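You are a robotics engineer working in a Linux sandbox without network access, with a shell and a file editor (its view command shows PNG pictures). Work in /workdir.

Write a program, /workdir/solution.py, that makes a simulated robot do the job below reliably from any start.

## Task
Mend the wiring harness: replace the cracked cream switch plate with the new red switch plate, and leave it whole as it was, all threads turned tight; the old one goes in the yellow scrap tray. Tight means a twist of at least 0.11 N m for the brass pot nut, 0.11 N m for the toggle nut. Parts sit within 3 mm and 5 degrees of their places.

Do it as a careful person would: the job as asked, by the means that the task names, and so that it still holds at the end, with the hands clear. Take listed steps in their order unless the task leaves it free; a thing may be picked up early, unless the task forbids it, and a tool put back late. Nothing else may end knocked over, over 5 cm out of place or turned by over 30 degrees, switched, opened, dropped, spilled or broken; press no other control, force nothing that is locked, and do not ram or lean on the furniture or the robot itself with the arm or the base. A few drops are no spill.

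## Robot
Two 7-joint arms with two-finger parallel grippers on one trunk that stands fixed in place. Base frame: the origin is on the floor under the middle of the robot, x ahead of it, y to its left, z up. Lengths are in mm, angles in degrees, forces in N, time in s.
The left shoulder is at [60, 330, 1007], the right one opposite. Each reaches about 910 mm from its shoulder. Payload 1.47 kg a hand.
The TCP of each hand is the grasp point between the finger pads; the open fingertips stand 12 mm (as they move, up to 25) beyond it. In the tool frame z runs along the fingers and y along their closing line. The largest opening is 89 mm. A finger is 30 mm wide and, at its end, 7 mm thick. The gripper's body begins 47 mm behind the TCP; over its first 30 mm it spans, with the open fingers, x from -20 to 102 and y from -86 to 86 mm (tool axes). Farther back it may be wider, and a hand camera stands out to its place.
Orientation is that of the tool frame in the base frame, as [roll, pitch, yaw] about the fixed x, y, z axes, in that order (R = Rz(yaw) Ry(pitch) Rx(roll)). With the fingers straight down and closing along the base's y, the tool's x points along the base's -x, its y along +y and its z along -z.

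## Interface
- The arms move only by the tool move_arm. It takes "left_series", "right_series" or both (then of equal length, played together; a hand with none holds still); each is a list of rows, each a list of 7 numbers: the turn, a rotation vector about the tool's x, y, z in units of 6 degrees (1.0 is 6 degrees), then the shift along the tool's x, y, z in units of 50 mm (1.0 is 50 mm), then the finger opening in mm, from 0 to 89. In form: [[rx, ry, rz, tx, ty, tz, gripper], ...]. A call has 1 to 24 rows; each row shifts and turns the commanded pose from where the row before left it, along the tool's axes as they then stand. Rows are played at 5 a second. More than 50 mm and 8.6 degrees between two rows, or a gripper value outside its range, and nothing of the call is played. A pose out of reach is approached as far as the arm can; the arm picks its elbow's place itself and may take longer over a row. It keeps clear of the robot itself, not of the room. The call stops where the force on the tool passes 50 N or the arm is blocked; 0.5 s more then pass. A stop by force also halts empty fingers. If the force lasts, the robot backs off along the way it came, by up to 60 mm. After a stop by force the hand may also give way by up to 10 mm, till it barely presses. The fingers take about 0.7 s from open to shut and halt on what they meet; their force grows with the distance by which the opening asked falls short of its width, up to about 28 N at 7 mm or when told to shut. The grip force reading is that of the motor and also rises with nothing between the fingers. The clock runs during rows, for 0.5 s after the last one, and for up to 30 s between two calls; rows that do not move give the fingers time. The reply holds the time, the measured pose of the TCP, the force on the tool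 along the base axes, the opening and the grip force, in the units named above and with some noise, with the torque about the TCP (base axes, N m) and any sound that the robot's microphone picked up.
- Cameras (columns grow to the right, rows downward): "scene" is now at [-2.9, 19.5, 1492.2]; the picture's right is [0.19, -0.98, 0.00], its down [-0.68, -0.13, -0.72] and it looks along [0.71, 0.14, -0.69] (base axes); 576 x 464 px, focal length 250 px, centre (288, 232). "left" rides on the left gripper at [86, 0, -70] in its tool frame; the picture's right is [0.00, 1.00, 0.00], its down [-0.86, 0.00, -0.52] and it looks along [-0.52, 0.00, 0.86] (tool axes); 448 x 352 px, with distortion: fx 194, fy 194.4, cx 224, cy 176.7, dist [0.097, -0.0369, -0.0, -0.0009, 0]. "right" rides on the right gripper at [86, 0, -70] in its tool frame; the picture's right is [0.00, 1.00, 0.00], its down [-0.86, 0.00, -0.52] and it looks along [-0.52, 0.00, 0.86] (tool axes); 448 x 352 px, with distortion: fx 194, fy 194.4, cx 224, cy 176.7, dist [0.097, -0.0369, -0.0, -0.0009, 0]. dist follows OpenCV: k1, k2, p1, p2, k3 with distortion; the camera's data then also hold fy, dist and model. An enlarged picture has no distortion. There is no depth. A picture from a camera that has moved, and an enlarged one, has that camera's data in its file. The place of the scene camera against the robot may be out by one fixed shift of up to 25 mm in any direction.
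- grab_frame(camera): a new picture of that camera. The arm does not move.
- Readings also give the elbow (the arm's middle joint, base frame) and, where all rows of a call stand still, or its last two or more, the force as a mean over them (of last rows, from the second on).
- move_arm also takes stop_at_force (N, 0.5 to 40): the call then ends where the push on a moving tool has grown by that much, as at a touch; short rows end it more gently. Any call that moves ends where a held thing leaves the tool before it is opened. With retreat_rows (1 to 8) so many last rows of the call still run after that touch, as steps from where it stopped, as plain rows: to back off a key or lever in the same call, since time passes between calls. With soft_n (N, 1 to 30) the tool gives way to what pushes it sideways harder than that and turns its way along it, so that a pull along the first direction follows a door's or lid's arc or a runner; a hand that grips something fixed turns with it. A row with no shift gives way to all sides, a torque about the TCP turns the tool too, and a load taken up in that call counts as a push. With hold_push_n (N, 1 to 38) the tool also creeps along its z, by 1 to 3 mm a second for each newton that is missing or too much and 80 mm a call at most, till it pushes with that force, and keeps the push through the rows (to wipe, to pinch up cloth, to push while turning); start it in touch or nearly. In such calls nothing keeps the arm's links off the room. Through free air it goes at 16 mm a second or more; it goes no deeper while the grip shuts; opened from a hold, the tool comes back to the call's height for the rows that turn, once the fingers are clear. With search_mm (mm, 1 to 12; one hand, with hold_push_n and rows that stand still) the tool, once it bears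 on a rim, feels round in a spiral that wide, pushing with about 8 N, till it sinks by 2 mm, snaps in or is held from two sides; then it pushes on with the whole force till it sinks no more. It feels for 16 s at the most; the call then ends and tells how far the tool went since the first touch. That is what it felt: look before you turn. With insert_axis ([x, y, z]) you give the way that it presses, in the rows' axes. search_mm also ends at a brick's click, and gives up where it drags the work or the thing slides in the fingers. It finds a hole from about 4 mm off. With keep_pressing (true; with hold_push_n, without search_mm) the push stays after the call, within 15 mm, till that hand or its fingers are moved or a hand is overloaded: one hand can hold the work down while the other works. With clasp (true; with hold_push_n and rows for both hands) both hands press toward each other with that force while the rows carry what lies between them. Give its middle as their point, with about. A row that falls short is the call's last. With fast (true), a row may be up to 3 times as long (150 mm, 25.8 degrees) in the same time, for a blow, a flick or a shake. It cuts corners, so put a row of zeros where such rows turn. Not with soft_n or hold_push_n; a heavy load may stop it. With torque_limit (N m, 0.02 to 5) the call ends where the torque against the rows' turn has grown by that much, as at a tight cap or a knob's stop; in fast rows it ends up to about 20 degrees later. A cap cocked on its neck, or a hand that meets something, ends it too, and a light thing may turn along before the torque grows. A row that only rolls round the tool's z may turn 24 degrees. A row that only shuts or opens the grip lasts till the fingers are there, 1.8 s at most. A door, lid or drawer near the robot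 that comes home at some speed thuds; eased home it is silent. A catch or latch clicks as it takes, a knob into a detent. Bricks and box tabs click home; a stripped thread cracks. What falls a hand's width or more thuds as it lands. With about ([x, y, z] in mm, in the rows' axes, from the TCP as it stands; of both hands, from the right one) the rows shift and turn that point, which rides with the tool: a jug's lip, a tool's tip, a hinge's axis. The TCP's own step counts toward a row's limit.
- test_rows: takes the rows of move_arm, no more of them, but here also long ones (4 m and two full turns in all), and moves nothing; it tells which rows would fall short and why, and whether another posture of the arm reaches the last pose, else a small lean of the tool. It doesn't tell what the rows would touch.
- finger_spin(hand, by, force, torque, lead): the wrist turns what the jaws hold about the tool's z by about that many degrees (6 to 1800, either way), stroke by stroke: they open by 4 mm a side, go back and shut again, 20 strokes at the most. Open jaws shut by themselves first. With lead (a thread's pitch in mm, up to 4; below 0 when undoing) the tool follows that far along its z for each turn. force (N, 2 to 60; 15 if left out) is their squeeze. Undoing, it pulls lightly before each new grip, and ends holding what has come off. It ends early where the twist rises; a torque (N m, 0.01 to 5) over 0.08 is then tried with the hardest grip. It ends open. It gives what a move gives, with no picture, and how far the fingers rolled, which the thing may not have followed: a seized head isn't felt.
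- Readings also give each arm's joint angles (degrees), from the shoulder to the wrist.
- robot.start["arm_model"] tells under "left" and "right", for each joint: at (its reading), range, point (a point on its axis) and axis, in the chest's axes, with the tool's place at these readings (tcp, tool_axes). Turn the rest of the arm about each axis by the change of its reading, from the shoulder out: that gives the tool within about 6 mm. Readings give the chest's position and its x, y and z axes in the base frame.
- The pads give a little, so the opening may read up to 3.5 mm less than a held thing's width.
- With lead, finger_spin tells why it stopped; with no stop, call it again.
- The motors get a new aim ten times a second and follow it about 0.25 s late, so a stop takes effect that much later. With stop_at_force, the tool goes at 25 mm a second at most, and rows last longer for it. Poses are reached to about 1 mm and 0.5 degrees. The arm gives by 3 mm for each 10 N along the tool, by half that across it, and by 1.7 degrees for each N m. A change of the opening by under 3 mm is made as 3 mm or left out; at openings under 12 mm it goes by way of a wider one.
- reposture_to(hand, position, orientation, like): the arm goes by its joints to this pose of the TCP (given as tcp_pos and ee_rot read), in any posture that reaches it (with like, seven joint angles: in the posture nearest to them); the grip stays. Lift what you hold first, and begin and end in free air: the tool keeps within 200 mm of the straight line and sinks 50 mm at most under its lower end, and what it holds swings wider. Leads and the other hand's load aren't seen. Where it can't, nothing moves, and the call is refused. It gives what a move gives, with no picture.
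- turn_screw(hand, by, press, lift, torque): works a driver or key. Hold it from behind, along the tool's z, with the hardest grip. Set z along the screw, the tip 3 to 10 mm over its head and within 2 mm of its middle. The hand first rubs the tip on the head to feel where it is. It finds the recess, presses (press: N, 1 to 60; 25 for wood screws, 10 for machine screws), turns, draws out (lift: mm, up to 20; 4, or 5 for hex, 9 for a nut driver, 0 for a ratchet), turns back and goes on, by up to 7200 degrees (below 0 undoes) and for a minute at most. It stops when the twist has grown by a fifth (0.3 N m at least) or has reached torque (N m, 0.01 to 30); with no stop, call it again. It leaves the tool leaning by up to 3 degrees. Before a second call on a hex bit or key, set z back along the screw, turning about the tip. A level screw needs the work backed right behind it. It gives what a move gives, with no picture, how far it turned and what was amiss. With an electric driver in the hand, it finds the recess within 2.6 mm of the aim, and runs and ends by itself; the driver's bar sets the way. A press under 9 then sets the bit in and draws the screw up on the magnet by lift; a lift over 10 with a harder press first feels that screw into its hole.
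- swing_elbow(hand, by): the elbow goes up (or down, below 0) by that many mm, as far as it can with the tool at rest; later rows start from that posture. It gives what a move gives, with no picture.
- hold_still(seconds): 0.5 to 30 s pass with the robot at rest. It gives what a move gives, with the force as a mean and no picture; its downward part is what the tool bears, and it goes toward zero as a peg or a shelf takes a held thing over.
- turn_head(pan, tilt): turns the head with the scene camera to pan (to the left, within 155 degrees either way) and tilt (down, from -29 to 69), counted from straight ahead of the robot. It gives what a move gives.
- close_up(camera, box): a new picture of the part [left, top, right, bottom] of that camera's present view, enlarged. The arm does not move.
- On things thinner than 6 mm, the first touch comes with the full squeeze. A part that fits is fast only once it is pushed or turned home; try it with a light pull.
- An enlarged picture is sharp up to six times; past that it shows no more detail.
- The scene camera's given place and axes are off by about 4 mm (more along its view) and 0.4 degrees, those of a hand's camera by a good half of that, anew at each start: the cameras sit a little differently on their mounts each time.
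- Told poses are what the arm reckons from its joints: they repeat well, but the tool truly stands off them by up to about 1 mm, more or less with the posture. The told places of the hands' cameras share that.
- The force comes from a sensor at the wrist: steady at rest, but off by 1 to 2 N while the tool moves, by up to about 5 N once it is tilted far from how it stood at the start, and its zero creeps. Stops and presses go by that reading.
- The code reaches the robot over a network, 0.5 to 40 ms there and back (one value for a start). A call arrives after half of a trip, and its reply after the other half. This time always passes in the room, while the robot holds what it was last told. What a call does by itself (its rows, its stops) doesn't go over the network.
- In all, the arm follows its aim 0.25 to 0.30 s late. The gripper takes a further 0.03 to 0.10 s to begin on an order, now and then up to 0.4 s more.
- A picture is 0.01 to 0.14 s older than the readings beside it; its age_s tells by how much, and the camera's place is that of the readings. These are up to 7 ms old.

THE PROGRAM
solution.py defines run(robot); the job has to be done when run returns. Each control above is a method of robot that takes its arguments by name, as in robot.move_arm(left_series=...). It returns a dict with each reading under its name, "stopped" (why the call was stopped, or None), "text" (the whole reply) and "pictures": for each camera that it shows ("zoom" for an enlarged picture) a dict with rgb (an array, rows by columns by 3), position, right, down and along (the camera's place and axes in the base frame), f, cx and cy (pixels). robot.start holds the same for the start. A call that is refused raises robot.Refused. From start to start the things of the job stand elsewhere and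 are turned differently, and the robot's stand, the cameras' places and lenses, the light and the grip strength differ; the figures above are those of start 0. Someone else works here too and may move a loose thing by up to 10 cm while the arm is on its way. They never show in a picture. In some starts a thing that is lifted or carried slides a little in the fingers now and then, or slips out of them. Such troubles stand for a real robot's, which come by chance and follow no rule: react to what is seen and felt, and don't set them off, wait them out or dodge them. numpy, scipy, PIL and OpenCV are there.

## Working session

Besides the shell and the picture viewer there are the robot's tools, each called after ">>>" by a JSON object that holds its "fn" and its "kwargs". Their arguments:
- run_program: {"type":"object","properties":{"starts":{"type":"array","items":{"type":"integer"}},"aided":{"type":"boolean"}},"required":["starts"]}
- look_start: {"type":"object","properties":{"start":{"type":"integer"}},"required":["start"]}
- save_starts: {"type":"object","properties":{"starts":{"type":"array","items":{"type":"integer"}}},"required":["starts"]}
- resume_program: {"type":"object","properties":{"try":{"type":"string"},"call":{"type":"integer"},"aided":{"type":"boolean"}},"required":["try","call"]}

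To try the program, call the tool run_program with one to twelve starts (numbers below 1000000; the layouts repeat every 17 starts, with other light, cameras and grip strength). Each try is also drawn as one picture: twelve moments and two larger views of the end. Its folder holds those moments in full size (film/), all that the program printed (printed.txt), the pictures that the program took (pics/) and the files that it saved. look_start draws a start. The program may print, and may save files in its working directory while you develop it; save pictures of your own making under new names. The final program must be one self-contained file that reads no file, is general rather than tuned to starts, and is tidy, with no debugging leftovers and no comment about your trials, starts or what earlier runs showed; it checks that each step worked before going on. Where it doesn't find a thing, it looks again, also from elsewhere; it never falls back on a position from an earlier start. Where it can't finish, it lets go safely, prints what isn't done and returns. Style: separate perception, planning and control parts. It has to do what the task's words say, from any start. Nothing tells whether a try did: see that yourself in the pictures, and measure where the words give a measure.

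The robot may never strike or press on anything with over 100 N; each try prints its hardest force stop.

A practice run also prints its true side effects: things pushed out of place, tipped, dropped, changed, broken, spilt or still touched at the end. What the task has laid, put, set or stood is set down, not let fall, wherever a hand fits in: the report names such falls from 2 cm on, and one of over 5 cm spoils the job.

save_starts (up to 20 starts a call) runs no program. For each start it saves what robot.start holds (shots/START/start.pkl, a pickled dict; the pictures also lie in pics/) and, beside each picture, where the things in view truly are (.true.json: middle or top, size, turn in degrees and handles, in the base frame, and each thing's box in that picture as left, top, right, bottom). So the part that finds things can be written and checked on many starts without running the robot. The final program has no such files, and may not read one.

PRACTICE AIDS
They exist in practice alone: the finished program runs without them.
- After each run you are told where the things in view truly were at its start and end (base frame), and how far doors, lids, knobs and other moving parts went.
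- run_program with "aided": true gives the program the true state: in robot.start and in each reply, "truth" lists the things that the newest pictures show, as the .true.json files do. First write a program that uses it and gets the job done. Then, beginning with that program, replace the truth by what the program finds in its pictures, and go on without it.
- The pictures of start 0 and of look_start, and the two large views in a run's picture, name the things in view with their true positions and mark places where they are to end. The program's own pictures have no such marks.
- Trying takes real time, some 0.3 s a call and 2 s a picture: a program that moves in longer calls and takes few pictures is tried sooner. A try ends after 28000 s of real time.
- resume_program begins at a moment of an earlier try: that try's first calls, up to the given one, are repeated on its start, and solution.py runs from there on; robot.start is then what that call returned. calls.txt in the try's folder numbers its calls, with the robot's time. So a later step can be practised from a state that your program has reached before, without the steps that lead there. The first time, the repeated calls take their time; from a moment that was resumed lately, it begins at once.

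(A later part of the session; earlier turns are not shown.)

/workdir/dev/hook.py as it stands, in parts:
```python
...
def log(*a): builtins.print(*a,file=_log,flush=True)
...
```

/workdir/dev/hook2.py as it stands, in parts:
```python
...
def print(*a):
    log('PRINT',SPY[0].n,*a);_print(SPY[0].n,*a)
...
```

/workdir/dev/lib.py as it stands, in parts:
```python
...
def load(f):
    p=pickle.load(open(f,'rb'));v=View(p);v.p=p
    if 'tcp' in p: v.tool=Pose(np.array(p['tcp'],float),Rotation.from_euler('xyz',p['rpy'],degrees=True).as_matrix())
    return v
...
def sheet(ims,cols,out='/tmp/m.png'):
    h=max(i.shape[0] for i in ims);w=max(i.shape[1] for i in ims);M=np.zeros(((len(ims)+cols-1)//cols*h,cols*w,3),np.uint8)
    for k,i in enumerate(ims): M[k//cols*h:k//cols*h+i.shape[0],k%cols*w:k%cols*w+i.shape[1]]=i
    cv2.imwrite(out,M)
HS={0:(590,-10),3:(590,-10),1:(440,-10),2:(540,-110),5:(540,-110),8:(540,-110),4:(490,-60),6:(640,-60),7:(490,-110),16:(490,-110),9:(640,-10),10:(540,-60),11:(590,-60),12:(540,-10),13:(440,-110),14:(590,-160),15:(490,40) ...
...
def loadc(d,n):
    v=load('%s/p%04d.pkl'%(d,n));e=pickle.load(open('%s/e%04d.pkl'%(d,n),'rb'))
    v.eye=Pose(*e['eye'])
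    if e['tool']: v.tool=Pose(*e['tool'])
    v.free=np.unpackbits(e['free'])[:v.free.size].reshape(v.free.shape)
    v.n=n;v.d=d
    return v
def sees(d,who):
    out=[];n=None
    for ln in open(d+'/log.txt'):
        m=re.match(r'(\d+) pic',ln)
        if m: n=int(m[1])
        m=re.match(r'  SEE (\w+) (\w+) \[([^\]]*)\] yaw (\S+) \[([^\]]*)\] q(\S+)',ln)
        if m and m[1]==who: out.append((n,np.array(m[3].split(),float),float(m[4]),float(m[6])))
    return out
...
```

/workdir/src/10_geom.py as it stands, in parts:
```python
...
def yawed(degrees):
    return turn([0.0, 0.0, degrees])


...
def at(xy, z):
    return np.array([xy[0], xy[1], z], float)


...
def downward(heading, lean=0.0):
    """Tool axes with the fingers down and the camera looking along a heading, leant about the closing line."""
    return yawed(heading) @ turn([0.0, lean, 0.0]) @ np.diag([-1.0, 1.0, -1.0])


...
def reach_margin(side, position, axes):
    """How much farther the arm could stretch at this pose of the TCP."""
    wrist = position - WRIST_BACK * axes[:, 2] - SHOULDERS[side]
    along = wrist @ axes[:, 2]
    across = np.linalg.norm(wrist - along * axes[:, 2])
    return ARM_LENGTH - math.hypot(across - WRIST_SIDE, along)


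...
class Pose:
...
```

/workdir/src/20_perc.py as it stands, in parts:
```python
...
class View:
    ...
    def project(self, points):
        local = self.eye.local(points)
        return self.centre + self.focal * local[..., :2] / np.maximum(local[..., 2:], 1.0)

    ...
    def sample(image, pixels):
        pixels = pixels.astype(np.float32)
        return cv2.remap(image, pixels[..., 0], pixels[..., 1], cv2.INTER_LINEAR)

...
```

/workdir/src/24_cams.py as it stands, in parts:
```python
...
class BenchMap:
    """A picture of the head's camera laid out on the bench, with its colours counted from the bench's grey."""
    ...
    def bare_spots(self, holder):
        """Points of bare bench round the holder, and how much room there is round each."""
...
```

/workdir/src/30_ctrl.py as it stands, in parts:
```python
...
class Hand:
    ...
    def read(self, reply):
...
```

```bash
cd /workdir && python3 - <<'E'
exec(open('/workdir/dev/lib.py').read())
d='runs/023_start12'
print([(n,p,q) for n,p,_,q in sees(d,'look')])
v=loadc(d,377);print(v.p['truth'])
E
sed -n 760,900p runs/023_start12/log.txt | cut -c1-170 | grep -v TRUTH | head -100
```

```text
[(314, array([ 1.16,  0.46, 18.98]), 0.94), (340, array([-0.89,  0.15, 19.71]), 0.88), (377, array([ 2.5 , -0.28, 21.5 ]), 0.69), (418, array([ 0.49, -0.  , 25.42]), 0.78), (481, array([ 1.08, -0.49, 26.03]), 0.85), (1321, array([ 0.29, -0.3 , 26.06]), 0.74), (2567, array([ 0.45, -0.28, 25.64]), 0.85), (3082, array([-2.92, -0.18, 31.  ]), 0.78), (3153, array([-2.84, -0.08, 30.96]), 0.7)]
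[{'name': 'new red switch plate', 'centre': [541.0, -10.0, 943.0], 'size': [170.0, 38.0, 2.0], 'yaw': -90.0, 'tilt': 0, 'foot_top_z': [942.0, 944.0]}, {'name': 'black dress washer', 'centre': [696.0, -326.0, 902.0], 'size': [26.0, 26.0, 4.0], 'yaw': -90.0, 'tilt': 0, 'foot_top_z': [900.0, 904.0]}, {'name': 'black dress washer', 'centre': [541.0, -70.0, 986.0], 'size': [26.0, 26.0, 4.0], 'yaw': -89.0, 'tilt': 6, 'foot_top_z': [983.0, 990.0]}, {'name': 'dome knob', 'centre': [594.0, -332.0, 909.0], 'size': [19.0, 19.0, 18.0], 'yaw': -90.0, 'tilt': 0, 'foot_top_z': [900.0, 918.0]}, {'name': 'dome knob', 'centre': [540.0, -333.0, 909.0], 'size': [19.0, 19.0, 18.0], 'yaw': -90.0, 'tilt': 0, 'foot_top_z': [900.0, 918.0]}, {'name': 'toggle nut', 'centre': [618.0, -377.0, 903.0], 'size': [20.0, 20.0, 6.0], 'yaw': -68.0, 'tilt': 0, 'foot_top_z': [900.0, 906.0]}, {'name': 'cracked cream switch plate', 'centre': [624.0, 159.0, 905.0], 'size': [170.0, 38.0, 2.0], 'yaw': -1.0, 'tilt': 0, 'foot_top_z': [904.0, 906.0]}, {'name': 'scrap', 'top': [624.0, 157.0, 904.0], 'size': [78.0, 202.0], 'yaw': -91.0}, {'name': 'harness holder', 'centre': [541.0, -10.0, 935.0], 'size': [200.0, 84.0, 70.0], 'yaw': -90.0, 'tilt': 0, 'foot_top_z': [900.0, 970.0]}, {'name': 'peg board', 'centre': [602.0, -188.0, 910.0], 'size': [92.0, 204.0, 20.0], 'yaw': -90.0, 'tilt': 0, 'foot_top_z': [900.0, 920.0]}, {'name': 'plate rest', 'centre': [677.0, -12.0, 907.0], 'size': [190.0, 96.0, 15.0], 'yaw': -77.0, 'tilt': 0, 'foot_top_z': [900.0, 915.0]}, {'name': 'yellow scrap tray', 'centre': [624.0, 157.0, 912.0], 'size': [84.0, 208.0, 24.0], 'yaw': -91.0, 'tilt': 0, 'foot_top_z': [900.0, 924.0]}, {'name': 'dull control plate', 'centre': [790.0, 80.0, 901.0], 'size': [160.0, 32.0, 2.0], 'yaw': -95.0, 'tilt': 0, 'foot_top_z':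 [900.0, 902.0]}, {'name': 'water beaker', 'centre': [850.0, -120.0, 960.0], 'size': [96.0, 94.0, 120.0], 'yaw': -90.0, 'tilt': 0, 'foot_top_z': [900.0, 1020.0]}, {'name': 'old bridge plate', 'centre': [790.0, -300.0, 906.0], 'size': [75.0, 42.0, 13.0], 'yaw': -78.0, 'tilt': 0, 'foot_top_z': [900.0, 913.0]}]
485 r5 {'stop_at_force': 2.0} t725 [541.4, -66.3, 978.6] [179.9, 0.2, 90.0] j7 -58.1 F [-0.2, -0.7, -0.1] Tz 0.0 op 15.5 27.8
     >> stopped in row 5 (right hand): touch
486 r1  t726 [542.3, -65.9, 978.8] [179.9, 0.2, 90.0] j7 -58.1 F [-0.2, -0.6, 0.0] Tz -0.01 op 26.1 0.0
487 r8  t728 [541.9, -65.0, 978.7] [-179.9, -0.1, 141.4] j7 -108.3 F [-0.4, -0.2, 0.2] Tz -0.01 op 26.1 0.0
488 r2  t729 [541.8, -65.0, 978.7] [-179.9, -0.1, 141.4] j7 -108.3 F [-0.4, -0.3, 0.0] Tz -0.01 op 22.1 0.2
489 r reposture_to  t730 [541.8, -65.0, 978.7] [-179.9, -0.1, 141.4] j7 -108.3 F [-0.4, -0.2, -0.1] Tz -0.01 op 22.1 0.0
490 r9 {'stop_at_force': 2.0} t732 [541.6, -65.0, 973.4] [-179.9, -0.1, 141.4] j7 -108.3 F [-0.2, -0.5, 0.6] Tz 0.0 op 22.1 0.1
     >> stopped in row 8 (right hand): touch
491 r2  t733 [541.6, -64.8, 974.6] [-179.9, -0.1, 141.4] j7 -108.3 F [0.0, -0.6, 0.1] Tz -0.01 op 22.1 0.0
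492 r1  t734 [541.7, -64.7, 974.6] [180.0, -0.1, 141.2] j7 -108.1 F [0.2, 0.3, 0.3] Tz -0.1 op 15.8 27.1
493 r10  t736 [541.3, -63.9, 974.3] [179.9, 0.0, -83.9] j7 112.5 F [-0.7, 2.3, 0.1] Tz 0.0 op 15.5 27.9
494 r4 {'stop_at_force': 3.0} t738 [541.3, -63.9, 974.3] [179.9, 0.0, -84.1] j7 112.7 F [-1.3, 0.7, -0.2] Tz -0.02 op 15.5 27.5
     >> stopped in row 4 (right hand): touch
495 r1  t739 [541.3, -63.9, 974.3] [179.9, 0.0, -83.9] j7 112.6 F [-0.4, 2.4, -0.2] Tz -0.01 op 15.5 28.1
496 r1  t740 [542.0, -65.2, 974.2] [-180.0, 0.0, -83.6] j7 112.2 F [-0.4, 0.1, -0.2] Tz -0.01 op 24.8 0.1
497 r10  t742 [541.8, -64.3, 974.9] [-179.9, 0.0, 141.8] j7 -108.3 F [-0.7, 0.1, 0.3] Tz -0.01 op 24.8 0.0
498 r1  t743 [542.0, -65.0, 974.9] [-179.9, 0.0, 141.3] j7 -107.9 F [0.7, 0.7, 0.1] Tz -0.03 op 15.5 27.6
499 r10 {'torque_limit': 0.15} t746 [541.2, -63.8, 974.4] [179.9, 0.2, -83.6] j7 112.3 F [-2.7, 1.3, -0.2] Tz 0.0 op 15.5 28.0
500 r1  t747 [541.4, -64.8, 974.3] [179.9, 0.2, -83.7] j7 112.3 F [-0.3, -0.4, -0.3] Tz 0.0 op 24.8 0.0
501 r10  t750 [542.2, -65.3, 975.1] [179.9, 0.0, 141.4] j7 -107.9 F [-0.1, -0.3, 0.3] Tz 0.0 op 24.8 0.0
502 r1  t750 [541.9, -65.0, 975.0] [180.0, 0.0, 141.4] j7 -107.9 F [-1.1, -0.4, 0.3] Tz 0.01 op 15.5 28.1
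503 r10 {'torque_limit': 0.15} t753 [541.2, -64.0, 974.4] [179.9, 0.1, -83.7] j7 112.5 F [-3.2, 1.3, 0.3] Tz -0.02 op 15.5 28.1
504 r1  t754 [541.4, -65.2, 974.6] [180.0, 0.1, -83.7] j7 112.5 F [-0.5, -0.2, 0.4] Tz 0.0 op 24.8 0.0
505 r10  t756 [540.9, -63.6, 975.7] [-180.0, 0.2, 141.6] j7 -107.6 F [-0.5, -0.2, 0.4] Tz -0.01 op 24.8 0.1
506 r2  t757 [541.8, -64.9, 975.6] [-179.9, 0.2, 141.3] j7 -107.4 F [-0.2, -0.2, 0.2] Tz -0.01 op 24.8 0.1
507 r reposture_to  t758 [541.9, -65.2, 974.5] [-179.9, 0.2, 141.3] j7 -107.4 F [-0.3, -0.5, 0.0] Tz 0.0 op 24.8 0.1
508 r1  t759 [541.9, -65.2, 974.4] [-180.0, 0.2, 141.3] j7 -107.5 F [-0.5, -0.4, 0.3] Tz 0.0 op 15.5 28.1
509 r10 {'torque_limit': 0.15} t762 [541.4, -63.9, 973.6] [-179.9, 0.2, -83.7] j7 112.6 F [-2.2, 1.6, 0.0] Tz -0.01 op 15.5 28.2
510 r1  t763 [541.2, -64.9, 973.8] [-179.9, 0.2, -83.8] j7 112.6 F [-0.2, -0.2, 0.3] Tz -0.01 op 24.8 0.0
511 r10  t765 [541.2, -65.0, 974.5] [-179.8, -0.1, 141.6] j7 -107.8 F [-0.5, -0.2, 0.6] Tz 0.0 op 24.8 0.1
512 r1  t766 [541.5, -64.8, 974.6] [-179.8, -0.1, 141.5] j7 -107.7 F [-0.3, -0.5, 0.2] Tz 0.0 op 15.5 27.9
513 r10 {'torque_limit': 0.15} t769 [541.1, -64.2, 974.2] [-179.9, 0.2, -83.6] j7 112.6 F [-3.1, 1.1, -0.1] Tz -0.01 op 15.5 27.6
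514 r1  t770 [541.8, -64.7, 973.3] [180.0, 0.2, -83.7] j7 112.5 F [-0.3, -0.3, 0.1] Tz -0.01 op 24.8 0.0
515 r10  t772 [541.6, -64.5, 974.6] [179.8, 0.1, 141.5] j7 -107.6 F [-0.4, -0.3, 0.0] Tz -0.01 op 25.1 0.0
516 r1  t773 [541.5, -65.0, 974.4] [179.9, 0.1, 141.4] j7 -107.6 F [-0.9, -0.7, 0.4] Tz 0.01 op 15.5 27.9
517 r10 {'torque_limit': 0.15} t776 [541.3, -64.1, 974.2] [179.8, 0.2, -83.9] j7 112.9 F [-3.8, 1.2, 0.2] Tz 0.0 op 15.5 27.9
518 r1  t777 [541.5, -65.2, 973.8] [179.9, 0.2, -83.8] j7 112.7 F [-0.3, -0.4, 0.2] Tz 0.0 op 25.1 0.2
519 r10  t779 [541.9, -65.2, 974.8] [-180.0, 0.1, 141.6] j7 -107.6 F [-0.3, -0.5, 0.1] Tz -0.01 op 25.1 0.0
520 r1  t780 [541.7, -64.8, 974.8] [-180.0, 0.1, 141.6] j7 -107.6 F [-0.5, -0.5, 0.3] Tz 0.0 op 15.5 27.5
521 r10 {'torque_limit': 0.15} t783 [541.2, -64.2, 974.4] [179.8, 0.3, -83.7] j7 112.6 F [-3.2, 0.8, 0.1] Tz -0.01 op 15.5 27.9
522 r1  t784 [541.8, -64.8, 973.5] [179.8, -0.2, -83.7] j7 112.9 F [-0.5, -0.5, -0.1] Tz 0.0 op 24.8 0.0
523 r10  t786 [541.9, -64.4, 974.9] [-179.9, 0.1, 141.4] j7 -107.3 F [0.4, -0.5, 0.3] Tz -0.01 op 24.8 0.0
524 r1  t787 [541.7, -64.9, 974.8] [-179.9, 0.1, 141.4] j7 -107.3 F [-1.3, -1.7, 0.3] Tz 0.0 op 15.5 27.4
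525 r10 {'torque_limit': 0.15} t790 [541.0, -63.9, 974.3] [180.0, 0.2, -83.7] j7 112.7 F [-3.0, 0.2, 1.6] Tz 0.0 op 15.5 28.3
526 r1  t791 [541.5, -65.0, 973.6] [180.0, 0.2, -83.8] j7 112.7 F [-0.1, -0.3, 0.5] Tz 0.0 op 24.8 0.1
527 r10  t793 [541.5, -65.0, 974.9] [179.7, 0.1, 141.4] j7 -107.6 F [0.1, -0.5, 0.3] Tz 0.0 op 24.8 0.0
528 r1  t794 [541.4, -65.2, 974.9] [179.8, 0.1, 141.5] j7 -107.6 F [-1.3, -1.0, 0.9] Tz 0.0 op 15.5 27.8
529 r10 {'torque_limit': 0.15} t797 [541.1, -64.2, 974.3] [179.8, -0.1, -83.8] j7 113.0 F [-2.5, 1.1, 0.5] Tz -0.02 op 15.5 28.2
530 r1  t798 [541.5, -64.4, 973.4] [179.8, -0.1, -83.9] j7 113.0 F [-0.5, -0.3, 0.2] Tz -0.01 op 24.8 0.0
531 r10  t800 [541.8, -65.5, 974.6] [-179.9, -0.2, 141.5] j7 -107.6 F [-0.3, -0.2, 0.4] Tz -0.02 op 24.8 0.1
532 r1  t801 [541.5, -65.4, 974.7] [-179.9, -0.2, 141.5] j7 -107.6 F [-1.0, -1.1, 0.4] Tz 0.01 op 15.5 28.0
533 r10 {'torque_limit': 0.15} t804 [541.4, -65.2, 974.5] [-179.9, 0.1, -11.3] j7 41.8 F [0.4, 0.1, 0.5] Tz -0.09 op 15.8 28.3
     >> stopped in row 9 (right hand): the torque grew by the amount asked
534 r1  t804 [540.4, -64.9, 974.7] [-179.9, 0.1, -10.8] j7 41.3 F [-0.6, -0.6, 0.4] Tz 0.0 op 24.8 0.1
535 r17  t808 [540.9, -64.8, 974.6] [179.9, 0.1, 124.1] j7 -90.5 F [-0.4, -0.5, 0.9] Tz -0.01 op 25.1 0.0
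536 r1  t809 [540.9, -64.7, 974.7] [179.9, 0.1, 124.0] j7 -90.4 F [-0.5, -0.5, 0.4] Tz 0.0 op 25.1 0.0
537 r1  t810 [540.9, -64.7, 974.7] [179.9, 0.1, 124.0] j7 -90.4 F [-0.5, -0.4, 0.5] Tz -0.01 op 25.1 0.0
538 r1  t811 [540.9, -64.7, 974.7] [179.9, 0.1, 124.0] j7 -90.4 F [-0.3, -0.2, 0.6] Tz 0.0 op 25.1 0.1
539 r1  t811 [540.9, -64.7, 974.7] [179.9, 0.1, 124.0] j7 -90.4 F [-0.6, -0.5, 0.5] Tz -0.01 op 25.1 0.1
540 r1  t812 [540.9, -64.7, 974.7] [179.9, 0.1, 124.0] j7 -90.4 F [-0.7, -0.6, 0.4] Tz -0.01 op 25.1 0.1
541 r1  t813 [540.9, -64.7, 974.7] [179.9, 0.1, 123.9] j7 -90.3 F [-0.6, -0.5, 0.3] Tz -0.02 op 15.8 27.9
542 r1  t814 [540.7, -64.4, 974.7] [179.9, 0.1, 120.3] j7 -86.7 F [-0.2, -0.3, 0.1] Tz 0.14 op 15.8 27.4
543 r1  t814 [540.7, -64.4, 974.7] [179.9, 0.1, 120.1] j7 -86.6 F [-0.7, -0.1, 0.4] Tz 0.05 op 15.8 27.7
544 r1  t815 [540.7, -64.4, 974.7] [179.9, 0.1, 120.1] j7 -86.6 F [-0.7, 0.3, 0.4] Tz 0.05 op 15.8 27.7
545 r1  t816 [540.7, -64.4, 974.7] [179.9, 0.1, 120.1] j7 -86.6 F [-0.7, 0.4, 0.3] Tz 0.03 op 15.8 27.9
546 r1  t817 [540.7, -64.4, 974.7] [179.9, 0.0, 120.1] j7 -86.6 F [-0.6, 0.5, 0.3] Tz 0.04 op 15.8 27.5
547 r1  t818 [540.7, -64.4, 974.7] [179.9, 0.0, 120.1] j7 -86.6 F [-0.8, 0.4, 0.2] Tz 0.04 op 15.8 28.3
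548 r1  t818 [540.7, -64.4, 974.7] [179.9, 0.0, 120.1] j7 -86.6 F [-0.6, 0.6, 0.0] Tz 0.04 op 15.8 28.2
549 r1  t819 [540.7, -64.4, 974.7] [179.9, 0.0, 120.1] j7 -86.6 F [-0.6, 0.5, 0.1] Tz 0.04 op 15.8 28.2
550 r1  t820 [540.8, -64.5, 974.7] [179.9, 0.0, 116.2] j7 -82.8 F [-0.2, 0.3, 0.6] Tz 0.14 op 15.8 28.1
551 r1  t820 [540.8, -64.5, 974.7] [179.9, 0.0, 116.0] j7 -82.6 F [0.6, 0.7, 0.5] Tz 0.08 op 15.8 28.0
552 r1  t821 [540.8, -64.5, 974.7] [179.9, 0.0, 116.0] j7 -82.6 F [-0.6, -0.4, 1.0] Tz 0.02 op 15.8 28.1
553 r1  t822 [540.8, -64.5, 974.7] [179.9, 0.0, 116.0] j7 -82.6 F [-0.3, -0.4, 0.6] Tz 0.05 op 15.8 27.8
554 r1  t823 [540.8, -64.5, 974.7] [179.9, 0.0, 116.0] j7 -82.6 F [0.3, -0.4, 0.7] Tz 0.06 op 15.8 27.8
555 r1  t823 [540.8, -64.5, 974.7] [180.0, 0.0, 116.0] j7 -82.6 F [-0.3, -0.4, 0.7] Tz 0.05 op 15.8 27.9
556 r1  t824 [540.8, -64.5, 974.7] [179.9, 0.0, 116.0] j7 -82.6 F [-0.5, -0.5, 0.9] Tz 0.06 op 15.8 28.2
557 r1  t825 [540.8, -64.5, 974.7] [179.9, 0.0, 116.0] j7 -82.6 F [-0.3, -0.4, 0.4] Tz 0.04 op 15.8 28.1
558 r1  t826 [540.8, -64.4, 974.7] [179.9, 0.0, 112.3] j7 -79.0 F [-0.5, -0.5, 0.6] Tz 0.19 op 15.8 28.4
559 r1  t826 [540.8, -64.4, 974.7] [180.0, 0.0, 112.1] j7 -78.8 F [0.2, 0.4, 0.5] Tz 0.09 op 15.8 27.5
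560 r1  t827 [540.8, -64.4, 974.7] [179.9, 0.0, 112.1] j7 -78.8 F [0.0, 0.4, 0.6] Tz 0.08 op 15.8 28.5
561 r1  t828 [540.8, -64.4, 974.7] [179.9, 0.0, 112.1] j7 -78.8 F [-0.5, 0.1, 0.7] Tz 0.08 op 15.8 27.9
562 r1  t829 [540.8, -64.4, 974.7] [180.0, 0.0, 112.1] j7 -78.8 F [-1.2, -0.4, 1.3] Tz 0.07 op 15.8 27.9
563 r1  t829 [540.8, -64.4, 974.7] [179.9, 0.0, 112.1] j7 -78.8 F [-0.2, 0.5, 0.6] Tz 0.05 op 15.8 27.9
564 r1  t830 [540.8, -64.4, 974.7] [179.9, 0.0, 112.1] j7 -78.8 F [-0.3, 0.1, 0.6] Tz 0.06 op 15.8 28.1
565 r1  t831 [540.8, -64.4, 974.7] [179.9, 0.0, 112.1] j7 -78.8 F [-0.5, 0.0, 0.8] Tz 0.04 op 15.8 27.9
566 r1  t832 [540.8, -64.4, 974.7] [-180.0, 0.0, 108.5] j7 -75.3 F [-0.5, -0.3, 0.2] Tz 0.25 op 15.8 27.6
567 r1  t832 [540.8, -64.4, 974.7] [179.9, 0.0, 108.3] j7 -75.0 F [-0.4, -0.2, 0.2] Tz 0.11 op 15.8 27.9
568 r1  t833 [540.8, -64.4, 974.7] [179.9, 0.0, 108.2] j7 -75.0 F [-0.4, -0.3, 0.1] Tz 0.08 op 15.8 27.9
569 r1  t834 [540.8, -64.2, 974.4] [180.0, 0.0, 108.2] j7 -75.0 F [-0.4, 0.0, 0.2] Tz 0.11 op 15.8 28.3
570 r1  t834 [540.8, -64.3, 974.4] [179.9, 0.0, 108.2] j7 -75.0 F [-1.1, -0.6, 0.2] Tz 0.1 op 15.8 27.6
571 r1  t835 [540.8, -64.3, 974.4] [179.9, 0.0, 108.2] j7 -75.0 F [-0.7, -0.2, 0.0] Tz 0.06 op 15.8 28.1
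572 r1  t836 [540.8, -64.3, 974.4] [180.0, 0.0, 108.2] j7 -75.0 F [-0.9, -0.3, 0.2] Tz 0.06 op 15.8 27.6
573 r1  t837 [540.8, -64.3, 974.4] [180.0, 0.0, 108.2] j7 -75.0 F [0.0, -0.1, 0.4] Tz 0.1 op 15.8 27.5
574 r1  t838 [540.8, -64.0, 974.4] [-180.0, 0.0, 104.3] j7 -71.2 F [0.2, -0.1, 0.3] Tz 0.16 op 16.5 27.9
575 r1  t838 [540.8, -64.0, 974.4] [-180.0, 0.0, 104.2] j7 -71.0 F [-0.1, 0.0, 0.3] Tz 0.11 op 16.5 27.9
576 r1  t839 [540.8, -64.0, 974.4] [180.0, 0.0, 104.1] j7 -71.0 F [-0.4, 0.3, 0.1] Tz 0.08 op 16.5 27.5
577 r1  t840 [540.8, -64.0, 974.4] [180.0, 0.0, 104.1] j7 -71.0 F [-0.3, 0.2, 0.2] Tz 0.05 op 16.5 28.0
578 r1  t840 [540.8, -64.0, 974.4] [180.0, 0.0, 104.1] j7 -71.0 F [-0.5, 0.2, 0.4] Tz 0.06 op 16.5 27.6
579 r1  t841 [540.8, -64.0, 974.4] [180.0, 0.0, 104.1] j7 -71.0 F [-0.4, 0.0, 0.3] Tz 0.06 op 16.5 28.1
580 r1  t842 [540.8, -64.0, 974.4] [180.0, 0.0, 104.1] j7 -71.0 F [-0.4, 0.1, 0.5] Tz 0.06 op 16.5 27.5
```

```bash
cd /workdir && ls runs/023_start12 | grep -v "pkl\|^v0\|^v[123]" ; ls runs | tail -30 | tr '\n' ' '; cat > dev/tw.py <<'E'
import sys,re
d,a,b=sys.argv[1],int(sys.argv[2]),int(sys.argv[3])
out=''
for ln in open(d+'/log.txt'):
    m=re.match(r'(\d+) [rl](\S*) .*t\d+ \[.*?\] \[(.*?)\] j7 (\S+) F \[(.*?)\] Tz (\S+) op (\S+) (\S+)',ln)
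    if m and a<=int(m[1])<=b:
        j,T,op=float(m[4]),float(m[6]),float(m[7])
        if op>22.5+3*(b>2552): 
            if not out.endswith('\n'): out+='\n'
            lj=j;continue
        if out.endswith('\n'): out+=m[1]+':'
        if abs(j-lj)>2: out+=' |%d(%.1f)'%(j,op)
        lj=j
        out+=' %d'%round(T*100)
    elif 'heard' in ln and out and int(n)>=a and int(n)<=b: out+=ln.strip()
    if m: n=m[1]
print(out)
E
python3 dev/tw.py runs/023_start12 532 1304 | cut -c1-700
```

```text
calls.txt
film
film.png
log.txt
pics
printed.txt
solution.py
011_start16 011_start4 012_start10 012_start12 012_start16 012_start4 013_start12 014_start12 015_start12 016_start12 017_start12 018_start12 019_start12 020_start12 021_start1 021_start11 021_start13 021_start14 021_start15 021_start3 021_start6 021_start9 022_start13 022_start3 022_start6 022_start9 023_start12 023_start4 023_start6 023_start9 Traceback (most recent call last):
  File "/workdir/dev/tw.py", line 12, in <module>
    if abs(j-lj)>2: out+=' |%d(%.1f)'%(j,op)
             ^^
NameError: name 'lj' is not defined. Did you mean: 'ln'?
```

```bash
cd /workdir && sed -i "s/^out=''/out='';lj=0;n=0/" dev/tw.py && python3 dev/tw.py runs/023_start12 532 1304 | cut -c1-600; cat runs/023_start12/printed.txt | tail -30
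```

```text
 |-107(15.5) 1 |41(15.8) -9
541: -2 |-86(15.8) 14 5 5 3 4 4 4 4 |-82(15.8) 14 8 2 5 6 5 6 4 |-79(15.8) 19 9 8 8 7 5 6 4 |-75(15.8) 25 11 8 11 10 6 6 10 |-71(16.5) 16 11 8 5 6 6 6 5 |-67(16.5) 19 8 6 6 6 6 5 5 |-63(16.8) 18 12 7 7 7 6 6 6 |-59(16.8) 13 7 6 5 5 5 4 4 |-55(16.8) 7 6 |-51(16.8) 5 4 |-47(16.8) 5 1 |-43(16.8) 0 -1 |-39(16.5) -4 -5 |-35(15.8) -2 -5
620: -4 |-118(15.8) -2
629: 6 |-114(16.5) 17 11 8 6 7 6 8 6 |-110(16.5) 16 10 8 5 6 6 6 6 |-106(16.8) 15 11 8 7 6 6 6 7 |-102(16.8) 10 7 |-98(16.8) 12 7 6 5 4 4 4 3 |-94(16.8) 9 6 |-90(16.8) 2 1 |-86(16.8) -1 -2 |-82(16.5) -4 -6 |-78(15.8) -3 -8 |-74(15.5) 11 7 6 6 5 4 3 1 |-71(15.8) 15 10 9 9 9 6 9 7 |-67(16.5) 17 11 8 7 6 6 6 6 |-63(16.5) 14 9 8 6 6 5 5 6
708: 0 |-101(16.8) -2
717: -1 |-97(16.8) 12 7 6 6 5 5 5 4 |-94(16.8) 8 4 |-89(16.8) 2 0 |-85(16.8) -1 -4 |-81(16.5) -2 -4 |-78(15.8) -10 -8 |-74(15.5) 6 3 |-70(15.8) 17 14 9 8 7 7 6 8 |-66(16.5) 21 10 7 6 6 6 5 5 |-62(16.5) 17 11 8 7 6 6 6 6 |-58(16.8) 14 8 7 6 6 5 6 6 |-54(16.8) 13 8 7 6 6 5 5 6 |-50(16.8) 9 6 |-46(16.8) 8 5
784: 1 |-65(16.5) 4
793: 1 |-106(16.5) 20 12 9 7 7 8 6 7 |-102(16.8) 13 9 7 6 6 5 5 5 |-98(16.8) 13 7 7 6 6 5 6 5 |-94(16.8) 11 7 7 5 6 6 6 5 |-90(16.8) 4 3 |-86(16.8) 5 2 |-82(16.8) -3 -3 |-78(16.5) -3 -5 |-74(15.8) -7 -9 |-71(15.5) 9 4 |-67(15.8) 25 13 10 12 7 8 9 8 |-63(16.5) 18 12 8 7 7 6 6 6 |-59(16.5) 17 11 9 7 7 7 6 5 |-55(16.8) 16 10 8 6 7 6 7 7
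872: 3 |-67(15.8) -3
881: 1 |-107(16.5) 17 11 9 7 8 8 7 7 |-103(16.5) 21 12 11 8 8 8 7 8 |-99(16.8) 14 11 9 7 7 7 7 7 |-95(16.8) 13 7 6 6 6 5 6 6 |-91(16.8) 10 7 |-87(16.8) 6 6 |-83(16.8) 5 2 |-79(16.8) 1 -1 |-75(16.5) -3 -5 |-71(15.8) -10 -9 |-68(15.5) 7 4 |-64(15.8) 21 14 8 11 11 10 12 10 |-60(16.5) 19 12 10 8 7 8 8 8 |-56(16.5) 19 12 10 9 9 7 8 8
954: 2 |-61(16.5) 4
963: 4 |-101(16.5) 17 15 10 9 10 8 7 7 |-97(16.8) 17 12 8 8 7 8 7 7 |-93(16.8) 12 8 8 7 7 6 7 5 |-89(16.8) 9 7 |-85(16.8) 4 4 |-81(16.8) 2 0 |-77(16.8) -2 -4 |-73(16.5) -3 -4 |-69(15.8) -5 -7 |-66(15.5) 5 3 |-62(15.8) 20 12 11 9 10 11 9 9 |-58(16.5) 18 12 9 9 8 8 8 8 |-54(16.8) 18 12 10 9 9 8 8 8 |-50(16.8) 12 10 8 7 7 6 7 6
1036: 1 |-57(16.5) 1
1045: 2 |-98(16.5) 14 11 10 8 8 8 8 8 |-94(16.8) 16 10 9 7 8 7 7 6 |-90(16.8) 13 9 7 7 7 6 6 5 |-86(16.8) 9 6 |-82(16.8) 5 2 |-78(16.8) 1 -1 |-74(16.5) -2 -5 |-70(16.5) -4 -6 |-66(15.8) -2 -5 |-62(15.5) 12 8 6 5 5 6 4 3 |-58(15.8) 22 13 10 9 8 7 7 8 |-55(16.5) 18 11 9 8 7 7 6 8 |-51(16.8) 16 10 8 8 7 7 6 6 |-47(16.8) 15 10 8 8 7 7 6 7
1124: 2 |-55(16.5) 2
1133: 5 |-95(16.8) 14 11 9 7 7 7 8 7 |-92(16.8) 14 9 7 7 7 5 6 5 |-87(16.8) 8 7 |-83(16.8) 9 6 |-79(16.8) -1 2 |-75(16.8) 1 -1 |-71(16.5) -6 -6 |-67(16.5) -7 -6 |-64(15.8) 1 -3 |-60(15.8) 13 8 8 5 6 4 5 6 |-56(16.5) 22 13 11 10 9 6 7 8 |-52(16.5) 19 12 9 7 8 7 6 6 |-49(16.8) 15 10 9 8 9 8 6 7 |-44(16.8) 13 0
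1206: -2 -2 -2 -2 -2 -3 |112(15.8) -5 -12 -8
1217: -5 |-103(15.8) 3
1226: 2 |-99(16.5) 22 13 10 8 7 7 8 8 |-95(16.5) 15 11 7 8 6 7 7 7 |-91(16.8) 14 8 8 7 8 6 6 6 |-87(16.8) 10 7 7 6 7 6 5 5 |-83(16.8) 10 7 6 6 5 5 6 4 |-79(16.8) 7 3 |-75(16.8) 2 0 |-71(16.8) -5 -5 |-67(16.5) -7 -7 |-63(15.8) -5 -8 |-60(15.5) 9 4 |-56(15.8) 14 11 16 12 10 12 9 8 |-52(16.5) 17 12 8 9 7 7 8 7 |-48(16.8) 15 10 11 7 7 6 7 6

359 put back a washer: the fingers do not get down round the washer
393 put back a washer: the fingers do not get down round the washer
434 put back a brass pot nut: the fingers do not get down round the brass pot nut
444 put back a brass pot nut: the fingers do not get down round the brass pot nut
461 put back a brass pot nut: it slipped out of the fingers
1199 put back a brass pot nut: the brass pot nut does not get tight
1304 brass pot nut: tight with 0.14 N m
2027 put back a brass pot nut: the brass pot nut does not get tight
2550 brass pot nut: tight with 0.14 N m
3064 toggle nut: tight with 0.15 N m
3109 put back a knob: the fingers do not get down round the knob
3118 put back a knob: the fingers do not get down round the knob
3128 put back a knob: the fingers do not get down round the knob
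3174 Done.
clock 3035.9
```

```bash
cd /workdir && awk '/^[0-9]+ /{n=$1} /TRUTH/{ if(n>=486 && n<3070) printf "%s:%s ", n, substr($0,12,70)}' runs/023_start12/log.txt | sed 's/potnut/P/g;s/tognut/T/g' | cut -c1-5000; echo; grep -n "heard" runs/023_start12/log.txt | cut -c1-140
```

```text
492:drewas[542,-10,946]/-76/0 P[541,-64,956]/-66/0 493:drewas[542,-10,946]/-75/0 P[541,-64,955]/73/0 498:drewas[542,-10,946]/-76/0 499:P[541,-64,955]/-151/0 500:P[541,-64,955]/-152/0 503:P[541,-64,954]/-16/0 509:P[541,-64,954]/119/0 512:drewas[542,-64,946]/-89/0 513:P[541,-64,953]/-106/0 516:drewas[541,-10,946]/-76/0 drewas[542,-65,946]/-89/0 swipla[541,-10,943 517:drewas[542,-10,946]/-76/0 P[541,-64,953]/29/0 520:drewas[541,-10,946]/-76/0 521:P[541,-64,952]/164/0 524:harhol[541,-11,935]/-90/0 P[541,-65,952]/164/0 525:drewas[542,-10,946]/-76/0 P[541,-65,952]/-61/0 528:drewas[541,-10,946]/-76/0 529:P[541,-65,951]/74/0 533:P[541,-65,951]/-80/0 543:P[541,-65,951]/-81/0 550:P[541,-65,951]/-83/0 551:P[541,-65,951]/-84/0 558:P[541,-65,951]/-87/0 566:P[541,-65,951]/-90/0 574:P[541,-65,951]/-91/0 583:P[541,-65,951]/-92/0 590:drewas[542,-65,946]/-90/0 620:drewas[541,-11,946]/-76/0 629:drewas[541,-10,946]/-76/0 630:P[541,-65,951]/-93/0 647:P[541,-65,951]/-94/0 681:swipla[542,-10,943]/-90/0 682:drewas[542,-10,946]/-76/0 687:P[541,-65,951]/-95/0 717:P[541,-65,951]/-96/0 726:drewas[542,-65,946]/-91/0 735:drewas[542,-65,946]/-90/0 738:drewas[542,-65,946]/-91/0 747:P[541,-65,951]/-97/0 780:P[541,-65,951]/-98/0 818:P[541,-65,951]/-99/0 835:P[541,-65,951]/-98/0 838:P[541,-65,951]/-99/0 854:P[541,-65,951]/-100/0 855:drewas[542,-65,946]/-92/0 883:P[541,-65,951]/-101/0 906:P[541,-65,951]/-102/0 944:P[541,-65,951]/-103/0 980:P[541,-65,951]/-104/0 1000:harhol[542,-11,935]/-90/0 1002:drewas[542,-65,946]/-93/0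 harhol[542,-10,935]/-90/0 P[541,-64,951 1018:P[541,-64,951]/-105/0 1062:P[541,-64,951]/-106/0 1090:drewas[542,-10,946]/-77/0 1096:harhol[542,-11,935]/-90/0 1097:P[541,-65,951]/-106/0 1107:P[541,-65,951]/-107/0 1172:drewas[542,-65,946]/-94/0 P[541,-65,951]/-108/0 1212:P[541,-65,951]/-109/0 1214:P[541,-65,951]/-108/0 1217:P[541,-65,951]/-109/0 1228:swipla[542,-10,943]/-91/0 1251:P[541,-65,951]/-110/0 1296:P[541,-65,951]/-111/0 1309:P[567,-378,902]/-67/0 1315:P[568,-377,904]/-67/0 1316:P[567,-377,915]/-67/0 1317:P[567,-378,934]/-67/0 1318:P[567,-378,963]/-67/0 1319:P[567,-378,984]/-67/0 1320:P[542,-19,985]/-67/0 1321:P[541,-65,951]/-111/0 1322:P[542,-10,985]/-67/0 1323:P[543,-9,985]/-67/0 1324:P[543,-10,959]/-67/0 1325:P[542,-11,956]/-67/0 1330:drewas[542,-11,947]/-77/0 1331:drewas[542,-11,946]/-77/0 1333:P[542,-11,955]/78/0 1339:P[542,-11,955]/-146/0 1340:P[542,-11,955]/-147/0 1343:P[542,-11,954]/-12/0 1347:P[542,-11,954]/124/0 1348:P[542,-11,954]/123/0 1351:P[542,-11,953]/-101/0 1355:P[542,-11,953]/33/0 1359:P[542,-11,952]/168/0 1363:P[542,-11,952]/-57/0 1367:P[542,-11,951]/79/0 1368:P[542,-11,951]/78/0 1370:swipla[542,-11,943]/-91/0 1371:P[542,-11,951]/-77/0 1382:P[542,-11,951]/-78/0 1384:P[542,-11,951]/-81/0 1392:drewas[542,-11,946]/-78/0 P[542,-11,951]/-84/0 1400:P[542,-11,951]/-87/0 1404:P[542,-11,951]/-88/0 1408:P[542,-11,951]/-89/0 1417:P[542,-11,951]/-90/0 1424:harhol[542,-11,935]/-91/0 1464:P[542,-11,951]/-91/0 1473:drewas[542,-11,946]/-79/0 1474:P[542,-11,951]/-92/0 1511:P[542,-11,951]/-93/0 1527:P[542,-11,951]/-94/0 1559:P[542,-11,951]/-95/0 1586:drewas[542,-11,946]/-80/0 P[542,-11,951]/-96/0 1603:P[542,-11,951]/-97/0 1638:P[542,-11,951]/-98/0 1669:P[542,-11,951]/-99/0 1704:drewas[542,-11,946]/-81/0 P[542,-11,951]/-100/0 1720:P[542,-11,951]/-101/0 1738:drewas[542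,-65,946]/-95/0 1745:drewas[542,-65,946]/-94/0 1751:drewas[542,-65,946]/-95/0 1759:P[542,-11,951]/-102/0 1794:P[542,-11,951]/-103/0 1834:drewas[542,-11,946]/-82/0 P[542,-11,951]/-104/0 1877:P[542,-11,951]/-105/0 1928:P[542,-11,951]/-106/0 1968:P[542,-11,951]/-107/0 2010:drewas[542,-11,946]/-83/0 2018:P[542,-11,951]/-108/0 2087:P[542,-11,951]/-109/0 2096:P[542,-11,951]/-108/0 2107:P[542,-11,951]/-109/0 2134:P[542,-11,951]/-110/0 2177:drewas[543,-11,946]/-83/0 2197:P[542,-11,951]/-111/0 2210:swipla[543,-11,943]/-91/0 2212:drewas[543,-11,946]/-84/0 2221:swipla[542,-11,943]/-91/0 2239:swipla[543,-11,943]/-91/0 2241:swipla[542,-11,943]/-91/0 2247:P[542,-11,951]/-112/0 2252:swipla[543,-11,943]/-91/0 2271:swipla[542,-11,943]/-91/0 2272:swipla[543,-11,943]/-91/0 2274:swipla[542,-11,943]/-91/0 2275:swipla[543,-11,943]/-91/0 2277:swipla[542,-11,943]/-91/0 2278:swipla[543,-11,943]/-91/0 2279:swipla[542,-11,943]/-91/0 2349:P[542,-11,951]/-113/0 2401:P[542,-11,951]/-114/0 2425:P[542,-11,951]/-113/0 2427:P[542,-11,951]/-114/0 2451:drewas[543,-11,946]/-85/0 2455:drewas[541,-65,946]/-95/0 2479:P[542,-11,951]/-115/0 2531:P[542,-11,951]/-116/0 2561:T[619,-377,903]/-68/0 2562:T[618,-378,915]/-68/0 2563:T[618,-378,933]/-68/0 2564:T[618,-378,964]/-68/0 2565:T[619,-378,985]/-68/0 2566:T[543,36,984]/-68/1 2567:T[542,36,984]/-68/1 2568:T[545,45,985]/-68/0 2569:T[544,45,985]/-68/0 2570:drewas[542,-65,946]/-95/0 harhol[543,-11,935]/-91/0 P[543,-11,951 2571:swipla[543,-11,943]/-92/0 T[544,45,953]/-68/0 2579:swipla[543,-11,943]/-91/0 T[544,45,953]/-67/0 2580:T[544,45,953]/69/0 2582:T[544,45,953]/70/0 2586:T[544,45,952]/-143/0 2592:T[544,45,952]/-8/0 2596:T[544,45,951]/128/0 2597:T[544,

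38:     >> heard: pop
71:     >> heard: pop
3654:     >> heard: snap
3756:     >> heard: snap
```

```bash
cd /workdir && python3 dev/tw.py runs/023_start12 2560 3066 | cut -c1-500 | tail -14; sed -n 92,125p runs/023_start12/log.txt | cut -c1-170; cat dev/e15.py | head -50
```

```text
2609: -2 |111(18.5) -4
2613: -3 |111(18.5) -3
2617: -2 |111(18.5) -6
2621: -2 |56(18.8) -3
2632: -1 |-111(18.8) 16 7 6 3 3 3 3 6 |-107(18.8) 25 15 9 11 5 7 7 7 |-103(19.1) 21 12 8 6 5 3 5 4 |-99(19.5) 19 13 8 6 4 4 2 3 |-95(19.5) 16 10 6 4 6 3 2 2 |-92(20.1) 11 8 5 4 2 2 4 4 |-88(20.1) 7 5 |-84(20.1) 4 0 |-80(19.5) 2 -2 |-76(19.5) -2 -5 |-72(19.1) -7 -9 |-68(18.8) -5 -9 |-65(18.5) 13 10 4 4 3 2 0 0 |-61(18.8) 22 16 9 9 8 8 9 7
2711: 5 3
2720: 3 |-99(19.1) 18 13 9 7 5 6 5 4 |-95(19.5) 16 11 7 5 5 4 4 4 |-92(20.1) 15 9 6 4 4 4 4 3 |-88(20.1) 13 8 7 5 4 2 5 3 |-84(20.1) 9 6 3 2 2 2 1 1 |-80(20.1) 3 -1 |-76(19.5) -1 -2 |-72(19.1) -5 -9 |-68(18.8) -12 -12 |-65(18.5) 4 0 |-61(18.8) 23 14 10 6 6 7 6 2 |-57(19.1) 23 11 11 8 9 6 5 5 |-53(19.5) 19 10 8 7 6 5 4 4 |-50(19.5) 15 10 6 8 9 4 6 4
2805: -2 -8
2814: -4 |-87(20.1) 11 9 6 4 6 5 4 3 |-83(20.1) 5 3 |-80(20.1) 5 2 |-76(19.5) -1 -5 |-72(19.5) -5 -6 |-68(19.1) -10 -9 |-64(18.8) 0 -4 |-61(18.8) 17 9 9 4 3 3 4 5 |-57(19.1) 24 17 12 10 7 8 7 6 |-53(19.5) 21 13 10 8 7 6 5 4 |-49(19.5) 15 9 9 9 3 6 5 3 |-46(20.1) 12 10 11 5 4 6 6 3 |-42(20.1) 8 6 6 3 4 5 2 3 |-38(20.1) 8 5
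2887: -2 |-98(19.1) 2
2896: 0 |-94(19.5) 20 12 9 8 8 6 6 5 |-90(19.5) 16 11 8 8 7 5 6 4 |-86(20.1) 12 10 9 7 6 6 4 6 |-82(20.1) 11 9 7 5 6 5 4 4 |-78(20.1) 2 1 |-75(19.5) 0 -3 |-71(19.5) -7 -3 |-67(19.1) -5 -8 |-63(18.8) -8 -12 |-59(18.5) 12 -1 |-56(18.8) 22 19 7 7 5 9 8 7 |-52(19.1) 21 15 14 11 7 5 5 6 |-48(19.5) 14 12 10 8 8 6 6 7 |-44(20.1) 13 13 8 6 8 6 2 1
2977: -3 6
2986: -5 |-82(20.1) 11 5 5 2 4 4 2 1 |-78(20.1) 5 2 |-74(20.1) 1 -2 |-71(19.5) -2 -6 |-67(19.1) -7 -10 |-63(18.8) -15 -18 |-59(18.5) 9 3 3 3 2 -1 -1 1 |-56(18.8) 27 18 11 7 11 8 8 10 |-52(19.1) 23 20 11 10 12 13 6 8 |-48(19.5) 17 20 17 12 8 6 6 6 |-44(19.5) 14 7 6 5 8 5 7 4 |-40(20.1) 12 6 8 3 4 5 6 3 |-37(20.1) 8 4 3 6 2 3 2 1 |-33(20.1) 4 1

STEP 54 take off a brass pot nut
55 r3  t80 [592.8, -332.0, 985.7] [-180.0, 0.0, 90.1] j7 -92.6 F [0.0, 0.5, -0.5] Tz 0.0 op 28.1 0.1
56 r2  t81 [592.9, -332.0, 1007.1] [-179.9, 0.0, 90.1] j7 -92.4 F [0.3, -0.2, -0.1] Tz 0.0 op 28.1 0.1
57 r8  t83 [540.3, -73.1, 1007.2] [-180.0, 0.0, 90.1] j7 -62.2 F [0.3, 0.1, -0.2] Tz 0.0 op 28.1 0.1
58 pic right
     TRUTH potnut[540,-64,951]/-90/0
  SEE sight_post search [540.59 -10.82 944.04] yaw 90.1 [ 0.  0. -0.] q0.62
59 r23  t88 [540.4, -64.6, 1007.4] [-179.9, 0.1, -83.7] j7 109.1 F [0.2, -0.4, -0.4] Tz 0.0 op 25.1 0.1
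60 r2  t89 [540.4, -64.5, 1007.4] [-179.9, 0.1, -83.7] j7 109.1 F [0.2, -0.1, -0.2] Tz 0.0 op 21.1 0.1
61 r reposture_to  t90 [540.4, -64.5, 1007.4] [-179.9, 0.1, -83.7] j7 109.1 F [0.2, -0.2, -0.4] Tz 0.0 op 21.1 0.0
62 r10 {'stop_at_force': 3.0} t93 [540.4, -64.8, 977.2] [-179.9, 0.1, -83.7] j7 108.9 F [0.2, 0.1, -0.2] Tz 0.0 op 21.1 0.0
63 r7 {'stop_at_force': 2.0} t95 [540.9, -64.6, 973.7] [-179.9, 0.0, -83.7] j7 108.8 F [0.4, 0.0, 0.0] Tz 0.0 op 21.1 0.0
     >> stopped in row 7 (right hand): touch
64 r2  t96 [540.9, -64.8, 974.7] [-179.9, 0.1, -83.7] j7 108.8 F [0.2, -0.2, -0.8] Tz 0.0 op 21.1 0.0
65 r1  t96 [539.9, -64.7, 974.6] [-180.0, 0.0, -83.6] j7 108.8 F [-2.6, -1.0, -0.2] Tz 0.0 op 16.8 28.2
66 r10  t99 [539.9, -64.1, 974.9] [-179.9, -0.3, 141.9] j7 -111.7 F [-1.0, 2.3, -0.3] Tz -0.01 op 15.5 28.2
     TRUTH potnut[540,-64,951]/119/0
67 r1  t100 [540.9, -65.2, 976.1] [179.8, 0.1, 141.4] j7 -111.2 F [0.3, -0.3, -0.6] Tz -0.01 op 24.8 0.1
68 r10  t102 [540.3, -64.6, 974.4] [-179.8, 0.2, -84.0] j7 109.8 F [0.3, 0.1, -0.7] Tz 0.0 op 24.8 0.0
69 r1  t103 [539.9, -64.8, 974.1] [-179.9, 0.1, -83.5] j7 109.4 F [-1.1, -0.7, -0.3] Tz -0.01 op 15.5 27.4
70 r10  t106 [539.6, -64.0, 974.7] [-179.9, -0.2, 141.7] j7 -111.6 F [-1.1, 2.1, -0.1] Tz -0.01 op 15.5 28.3
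     TRUTH potnut[540,-64,952]/-16/0
71 r1  t107 [540.6, -65.0, 975.6] [-179.9, -0.2, 141.2] j7 -111.2 F [0.5, 0.3, -0.6] Tz 0.0 op 24.8 0.0
72 r10  t109 [540.9, -65.0, 974.0] [-179.9, 0.1, -83.7] j7 109.1 F [0.3, 0.0, -0.4] Tz 0.0 op 24.8 0.1
73 r1  t110 [540.0, -65.0, 974.3] [180.0, 0.0, -83.6] j7 109.1 F [-2.9, -0.7, 0.2] Tz 0.0 op 15.5 28.2
74 r10  t113 [539.4, -64.0, 974.9] [180.0, -0.4, 141.9] j7 -112.2 F [-1.5, 1.6, -0.2] Tz 0.0 op 15.5 27.7
     TRUTH potnut[540,-64,952]/-151/0
75 r1  t114 [540.5, -65.2, 975.2] [179.7, 0.0, 141.4] j7 -111.8 F [-0.1, -0.3, -0.5] Tz 0.0 op 24.8 0.1
76 r10  t116 [540.5, -65.1, 974.0] [180.0, 0.1, -83.8] j7 109.0 F [-0.1, 0.2, -0.6] Tz 0.0 op 24.8 0.2
77 r1  t118 [539.8, -64.7, 974.3] [180.0, 0.1, -83.9] j7 109.1 F [-1.6, -0.1, 0.2] Tz -0.01 op 15.5 28.3
78 r10  t120 [539.7, -64.5, 974.8] [179.9, -0.2, 141.7] j7 -111.4 F [-2.2, 1.3, -0.4] Tz -0.02 op 15.5 27.8
     TRUTH potnut[540,-64,953]/74/0
79 r1  t121 [540.5, -65.2, 975.4] [179.9, -0.2, 141.2] j7 -111.0 F [0.3, 0.2, -0.6] Tz 0.0 op 24.8 0.1
80 r10  t124 [541.0, -63.9, 974.0] [180.0, 0.0, -83.7] j7 109.4 F [0.3, -0.1, -0.2] Tz 0.0 op 24.8 0.0
class HandCamera:
    def __init__(s,*a):pass
def snapbox(a,pts,margin=8):
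    d=(np.array(pts)-a.pos)@a.axes-[86,0,-70];z=d@[-.515,0,.857]
    u,v=224+194*d[:,1]/z,176.7+194*(d@[-.857,0,-.515])/z
    w=min(448,max(np.ptp(u)+2*margin,(np.ptp(v)+2*margin)*448/352));h=w*352/448
    u,v=(u.min()+u.max())/2,(v.min()+v.max())/2
    u=min(max(u,w/2),448-w/2);v=min(max(v,h/2),352-h/2)
    return a.robot.close_up(camera=a.side,box=[float(x) for x in(u-w/2,v-h/2,u+w/2,v+h/2)])
@guarded
def run(robot):
    a=Hand(robot,'right'); l=Hand(robot,'left')
    l.travel([280,340,1200],downward(90));a.travel([280,-340,1200],downward(-90))
    robot.turn_head(pan=0,tilt=45)
    robot.close_up(camera='scene',box=[144,90,504,380])
    H=np.array((thing(robot,'cracked cream switch plate')+thing(robot,'harness holder'))[0]['centre'])[:2]
    R=thing(robot,'new red switch plate')[0];Y={'centre':thing(robot,'scrap')[0]['top']}
    box=[[*(H+[x,y]),z] for x,y,z in((42,100,905),(-42,100,905),(42,-100,905),(-42,-100,905),(0,85,944),(0,-85,944))]
    for h,sg in((a,-1),(l,1)):
        p=within_reach(h.side,at(H,1030),downward(0))
        h.travel(within_reach(h.side,at(p,1100),downward(0)),downward(90*sg));h.travel(p);snapbox(h,box)
        for k in range(2):
            h.roll_by(-90*sg);h.travel();snapbox(h,box)
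        if h is a:
            try: log('ROLLSHIFT',robot.test_rows(right_series=[[0,0,-3.8,0.1,0.1,0,89]])['text'][:200])
            except robot.Refused as e: log('ROLLSHIFT refused',e)
            try: h.move(h.aim+[-3,-3,0],h.aim_axes@yawed(-180),roll=-180,roll_step=23);log('ROLLSHIFT ok')
            except Fault as e: log('ROLLSHIFT',e)
            h.travel(within_reach(h.side,at(H+[20,-270],1080),downward(0)),downward(-90));robot.close_up(camera=h.side,box=[0,0,448,352])
            h.travel(within_reach(h.side,at(R['centre'],1010),downward(0)),downward(-90));snap(h,R['centre'],300)
            h.travel(within_reach(h.side,at(h.aim,1100),h.aim_axes))
        else:
            h.travel(within_reach(h.side,at(Y['centre'],1030),downward(0)),downward(180));snap(h,Y['centre'],330)
            h.travel(within_reach(h.side,at(h.aim,1100),h.aim_axes))
        h.travel([280,340*sg,1200],downward(90*sg))
```

```bash
cd /workdir && cat > /tmp/a.py <<'E'
exec(open('/workdir/dev/lib.py').read())
ims=[]
for s in (9,4):
    v=load('runs/023_start%d/p0006.pkl'%s);b=BenchMap(v)
    H=Pose(at(HS[s],944),yawed(90))
    spots,room=b.bare_spots(H)
    im=v.sample(v.rgb,v.project(b.points))[...,::-1].astype(np.uint8).copy()
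    for p,r in zip(spots,room):
        i,j=int((p[0]-280)/3),int((p[1]+600)/3)
        ml,mr=[reach_margin(sd,at(p,1007),downward(0))>15 for sd in('left','right')]
        if r>20: im[i,j]=(im[i,j]*0.6+np.array([100*ml,100*(r>35),100*mr])).astype(np.uint8)
    ims.append(cv2.resize(im[::-1,::-1],None,fx=2.2,fy=2.2))
sheet(ims,2)
E
python3 /tmp/a.py
```

```text
(no output)
```

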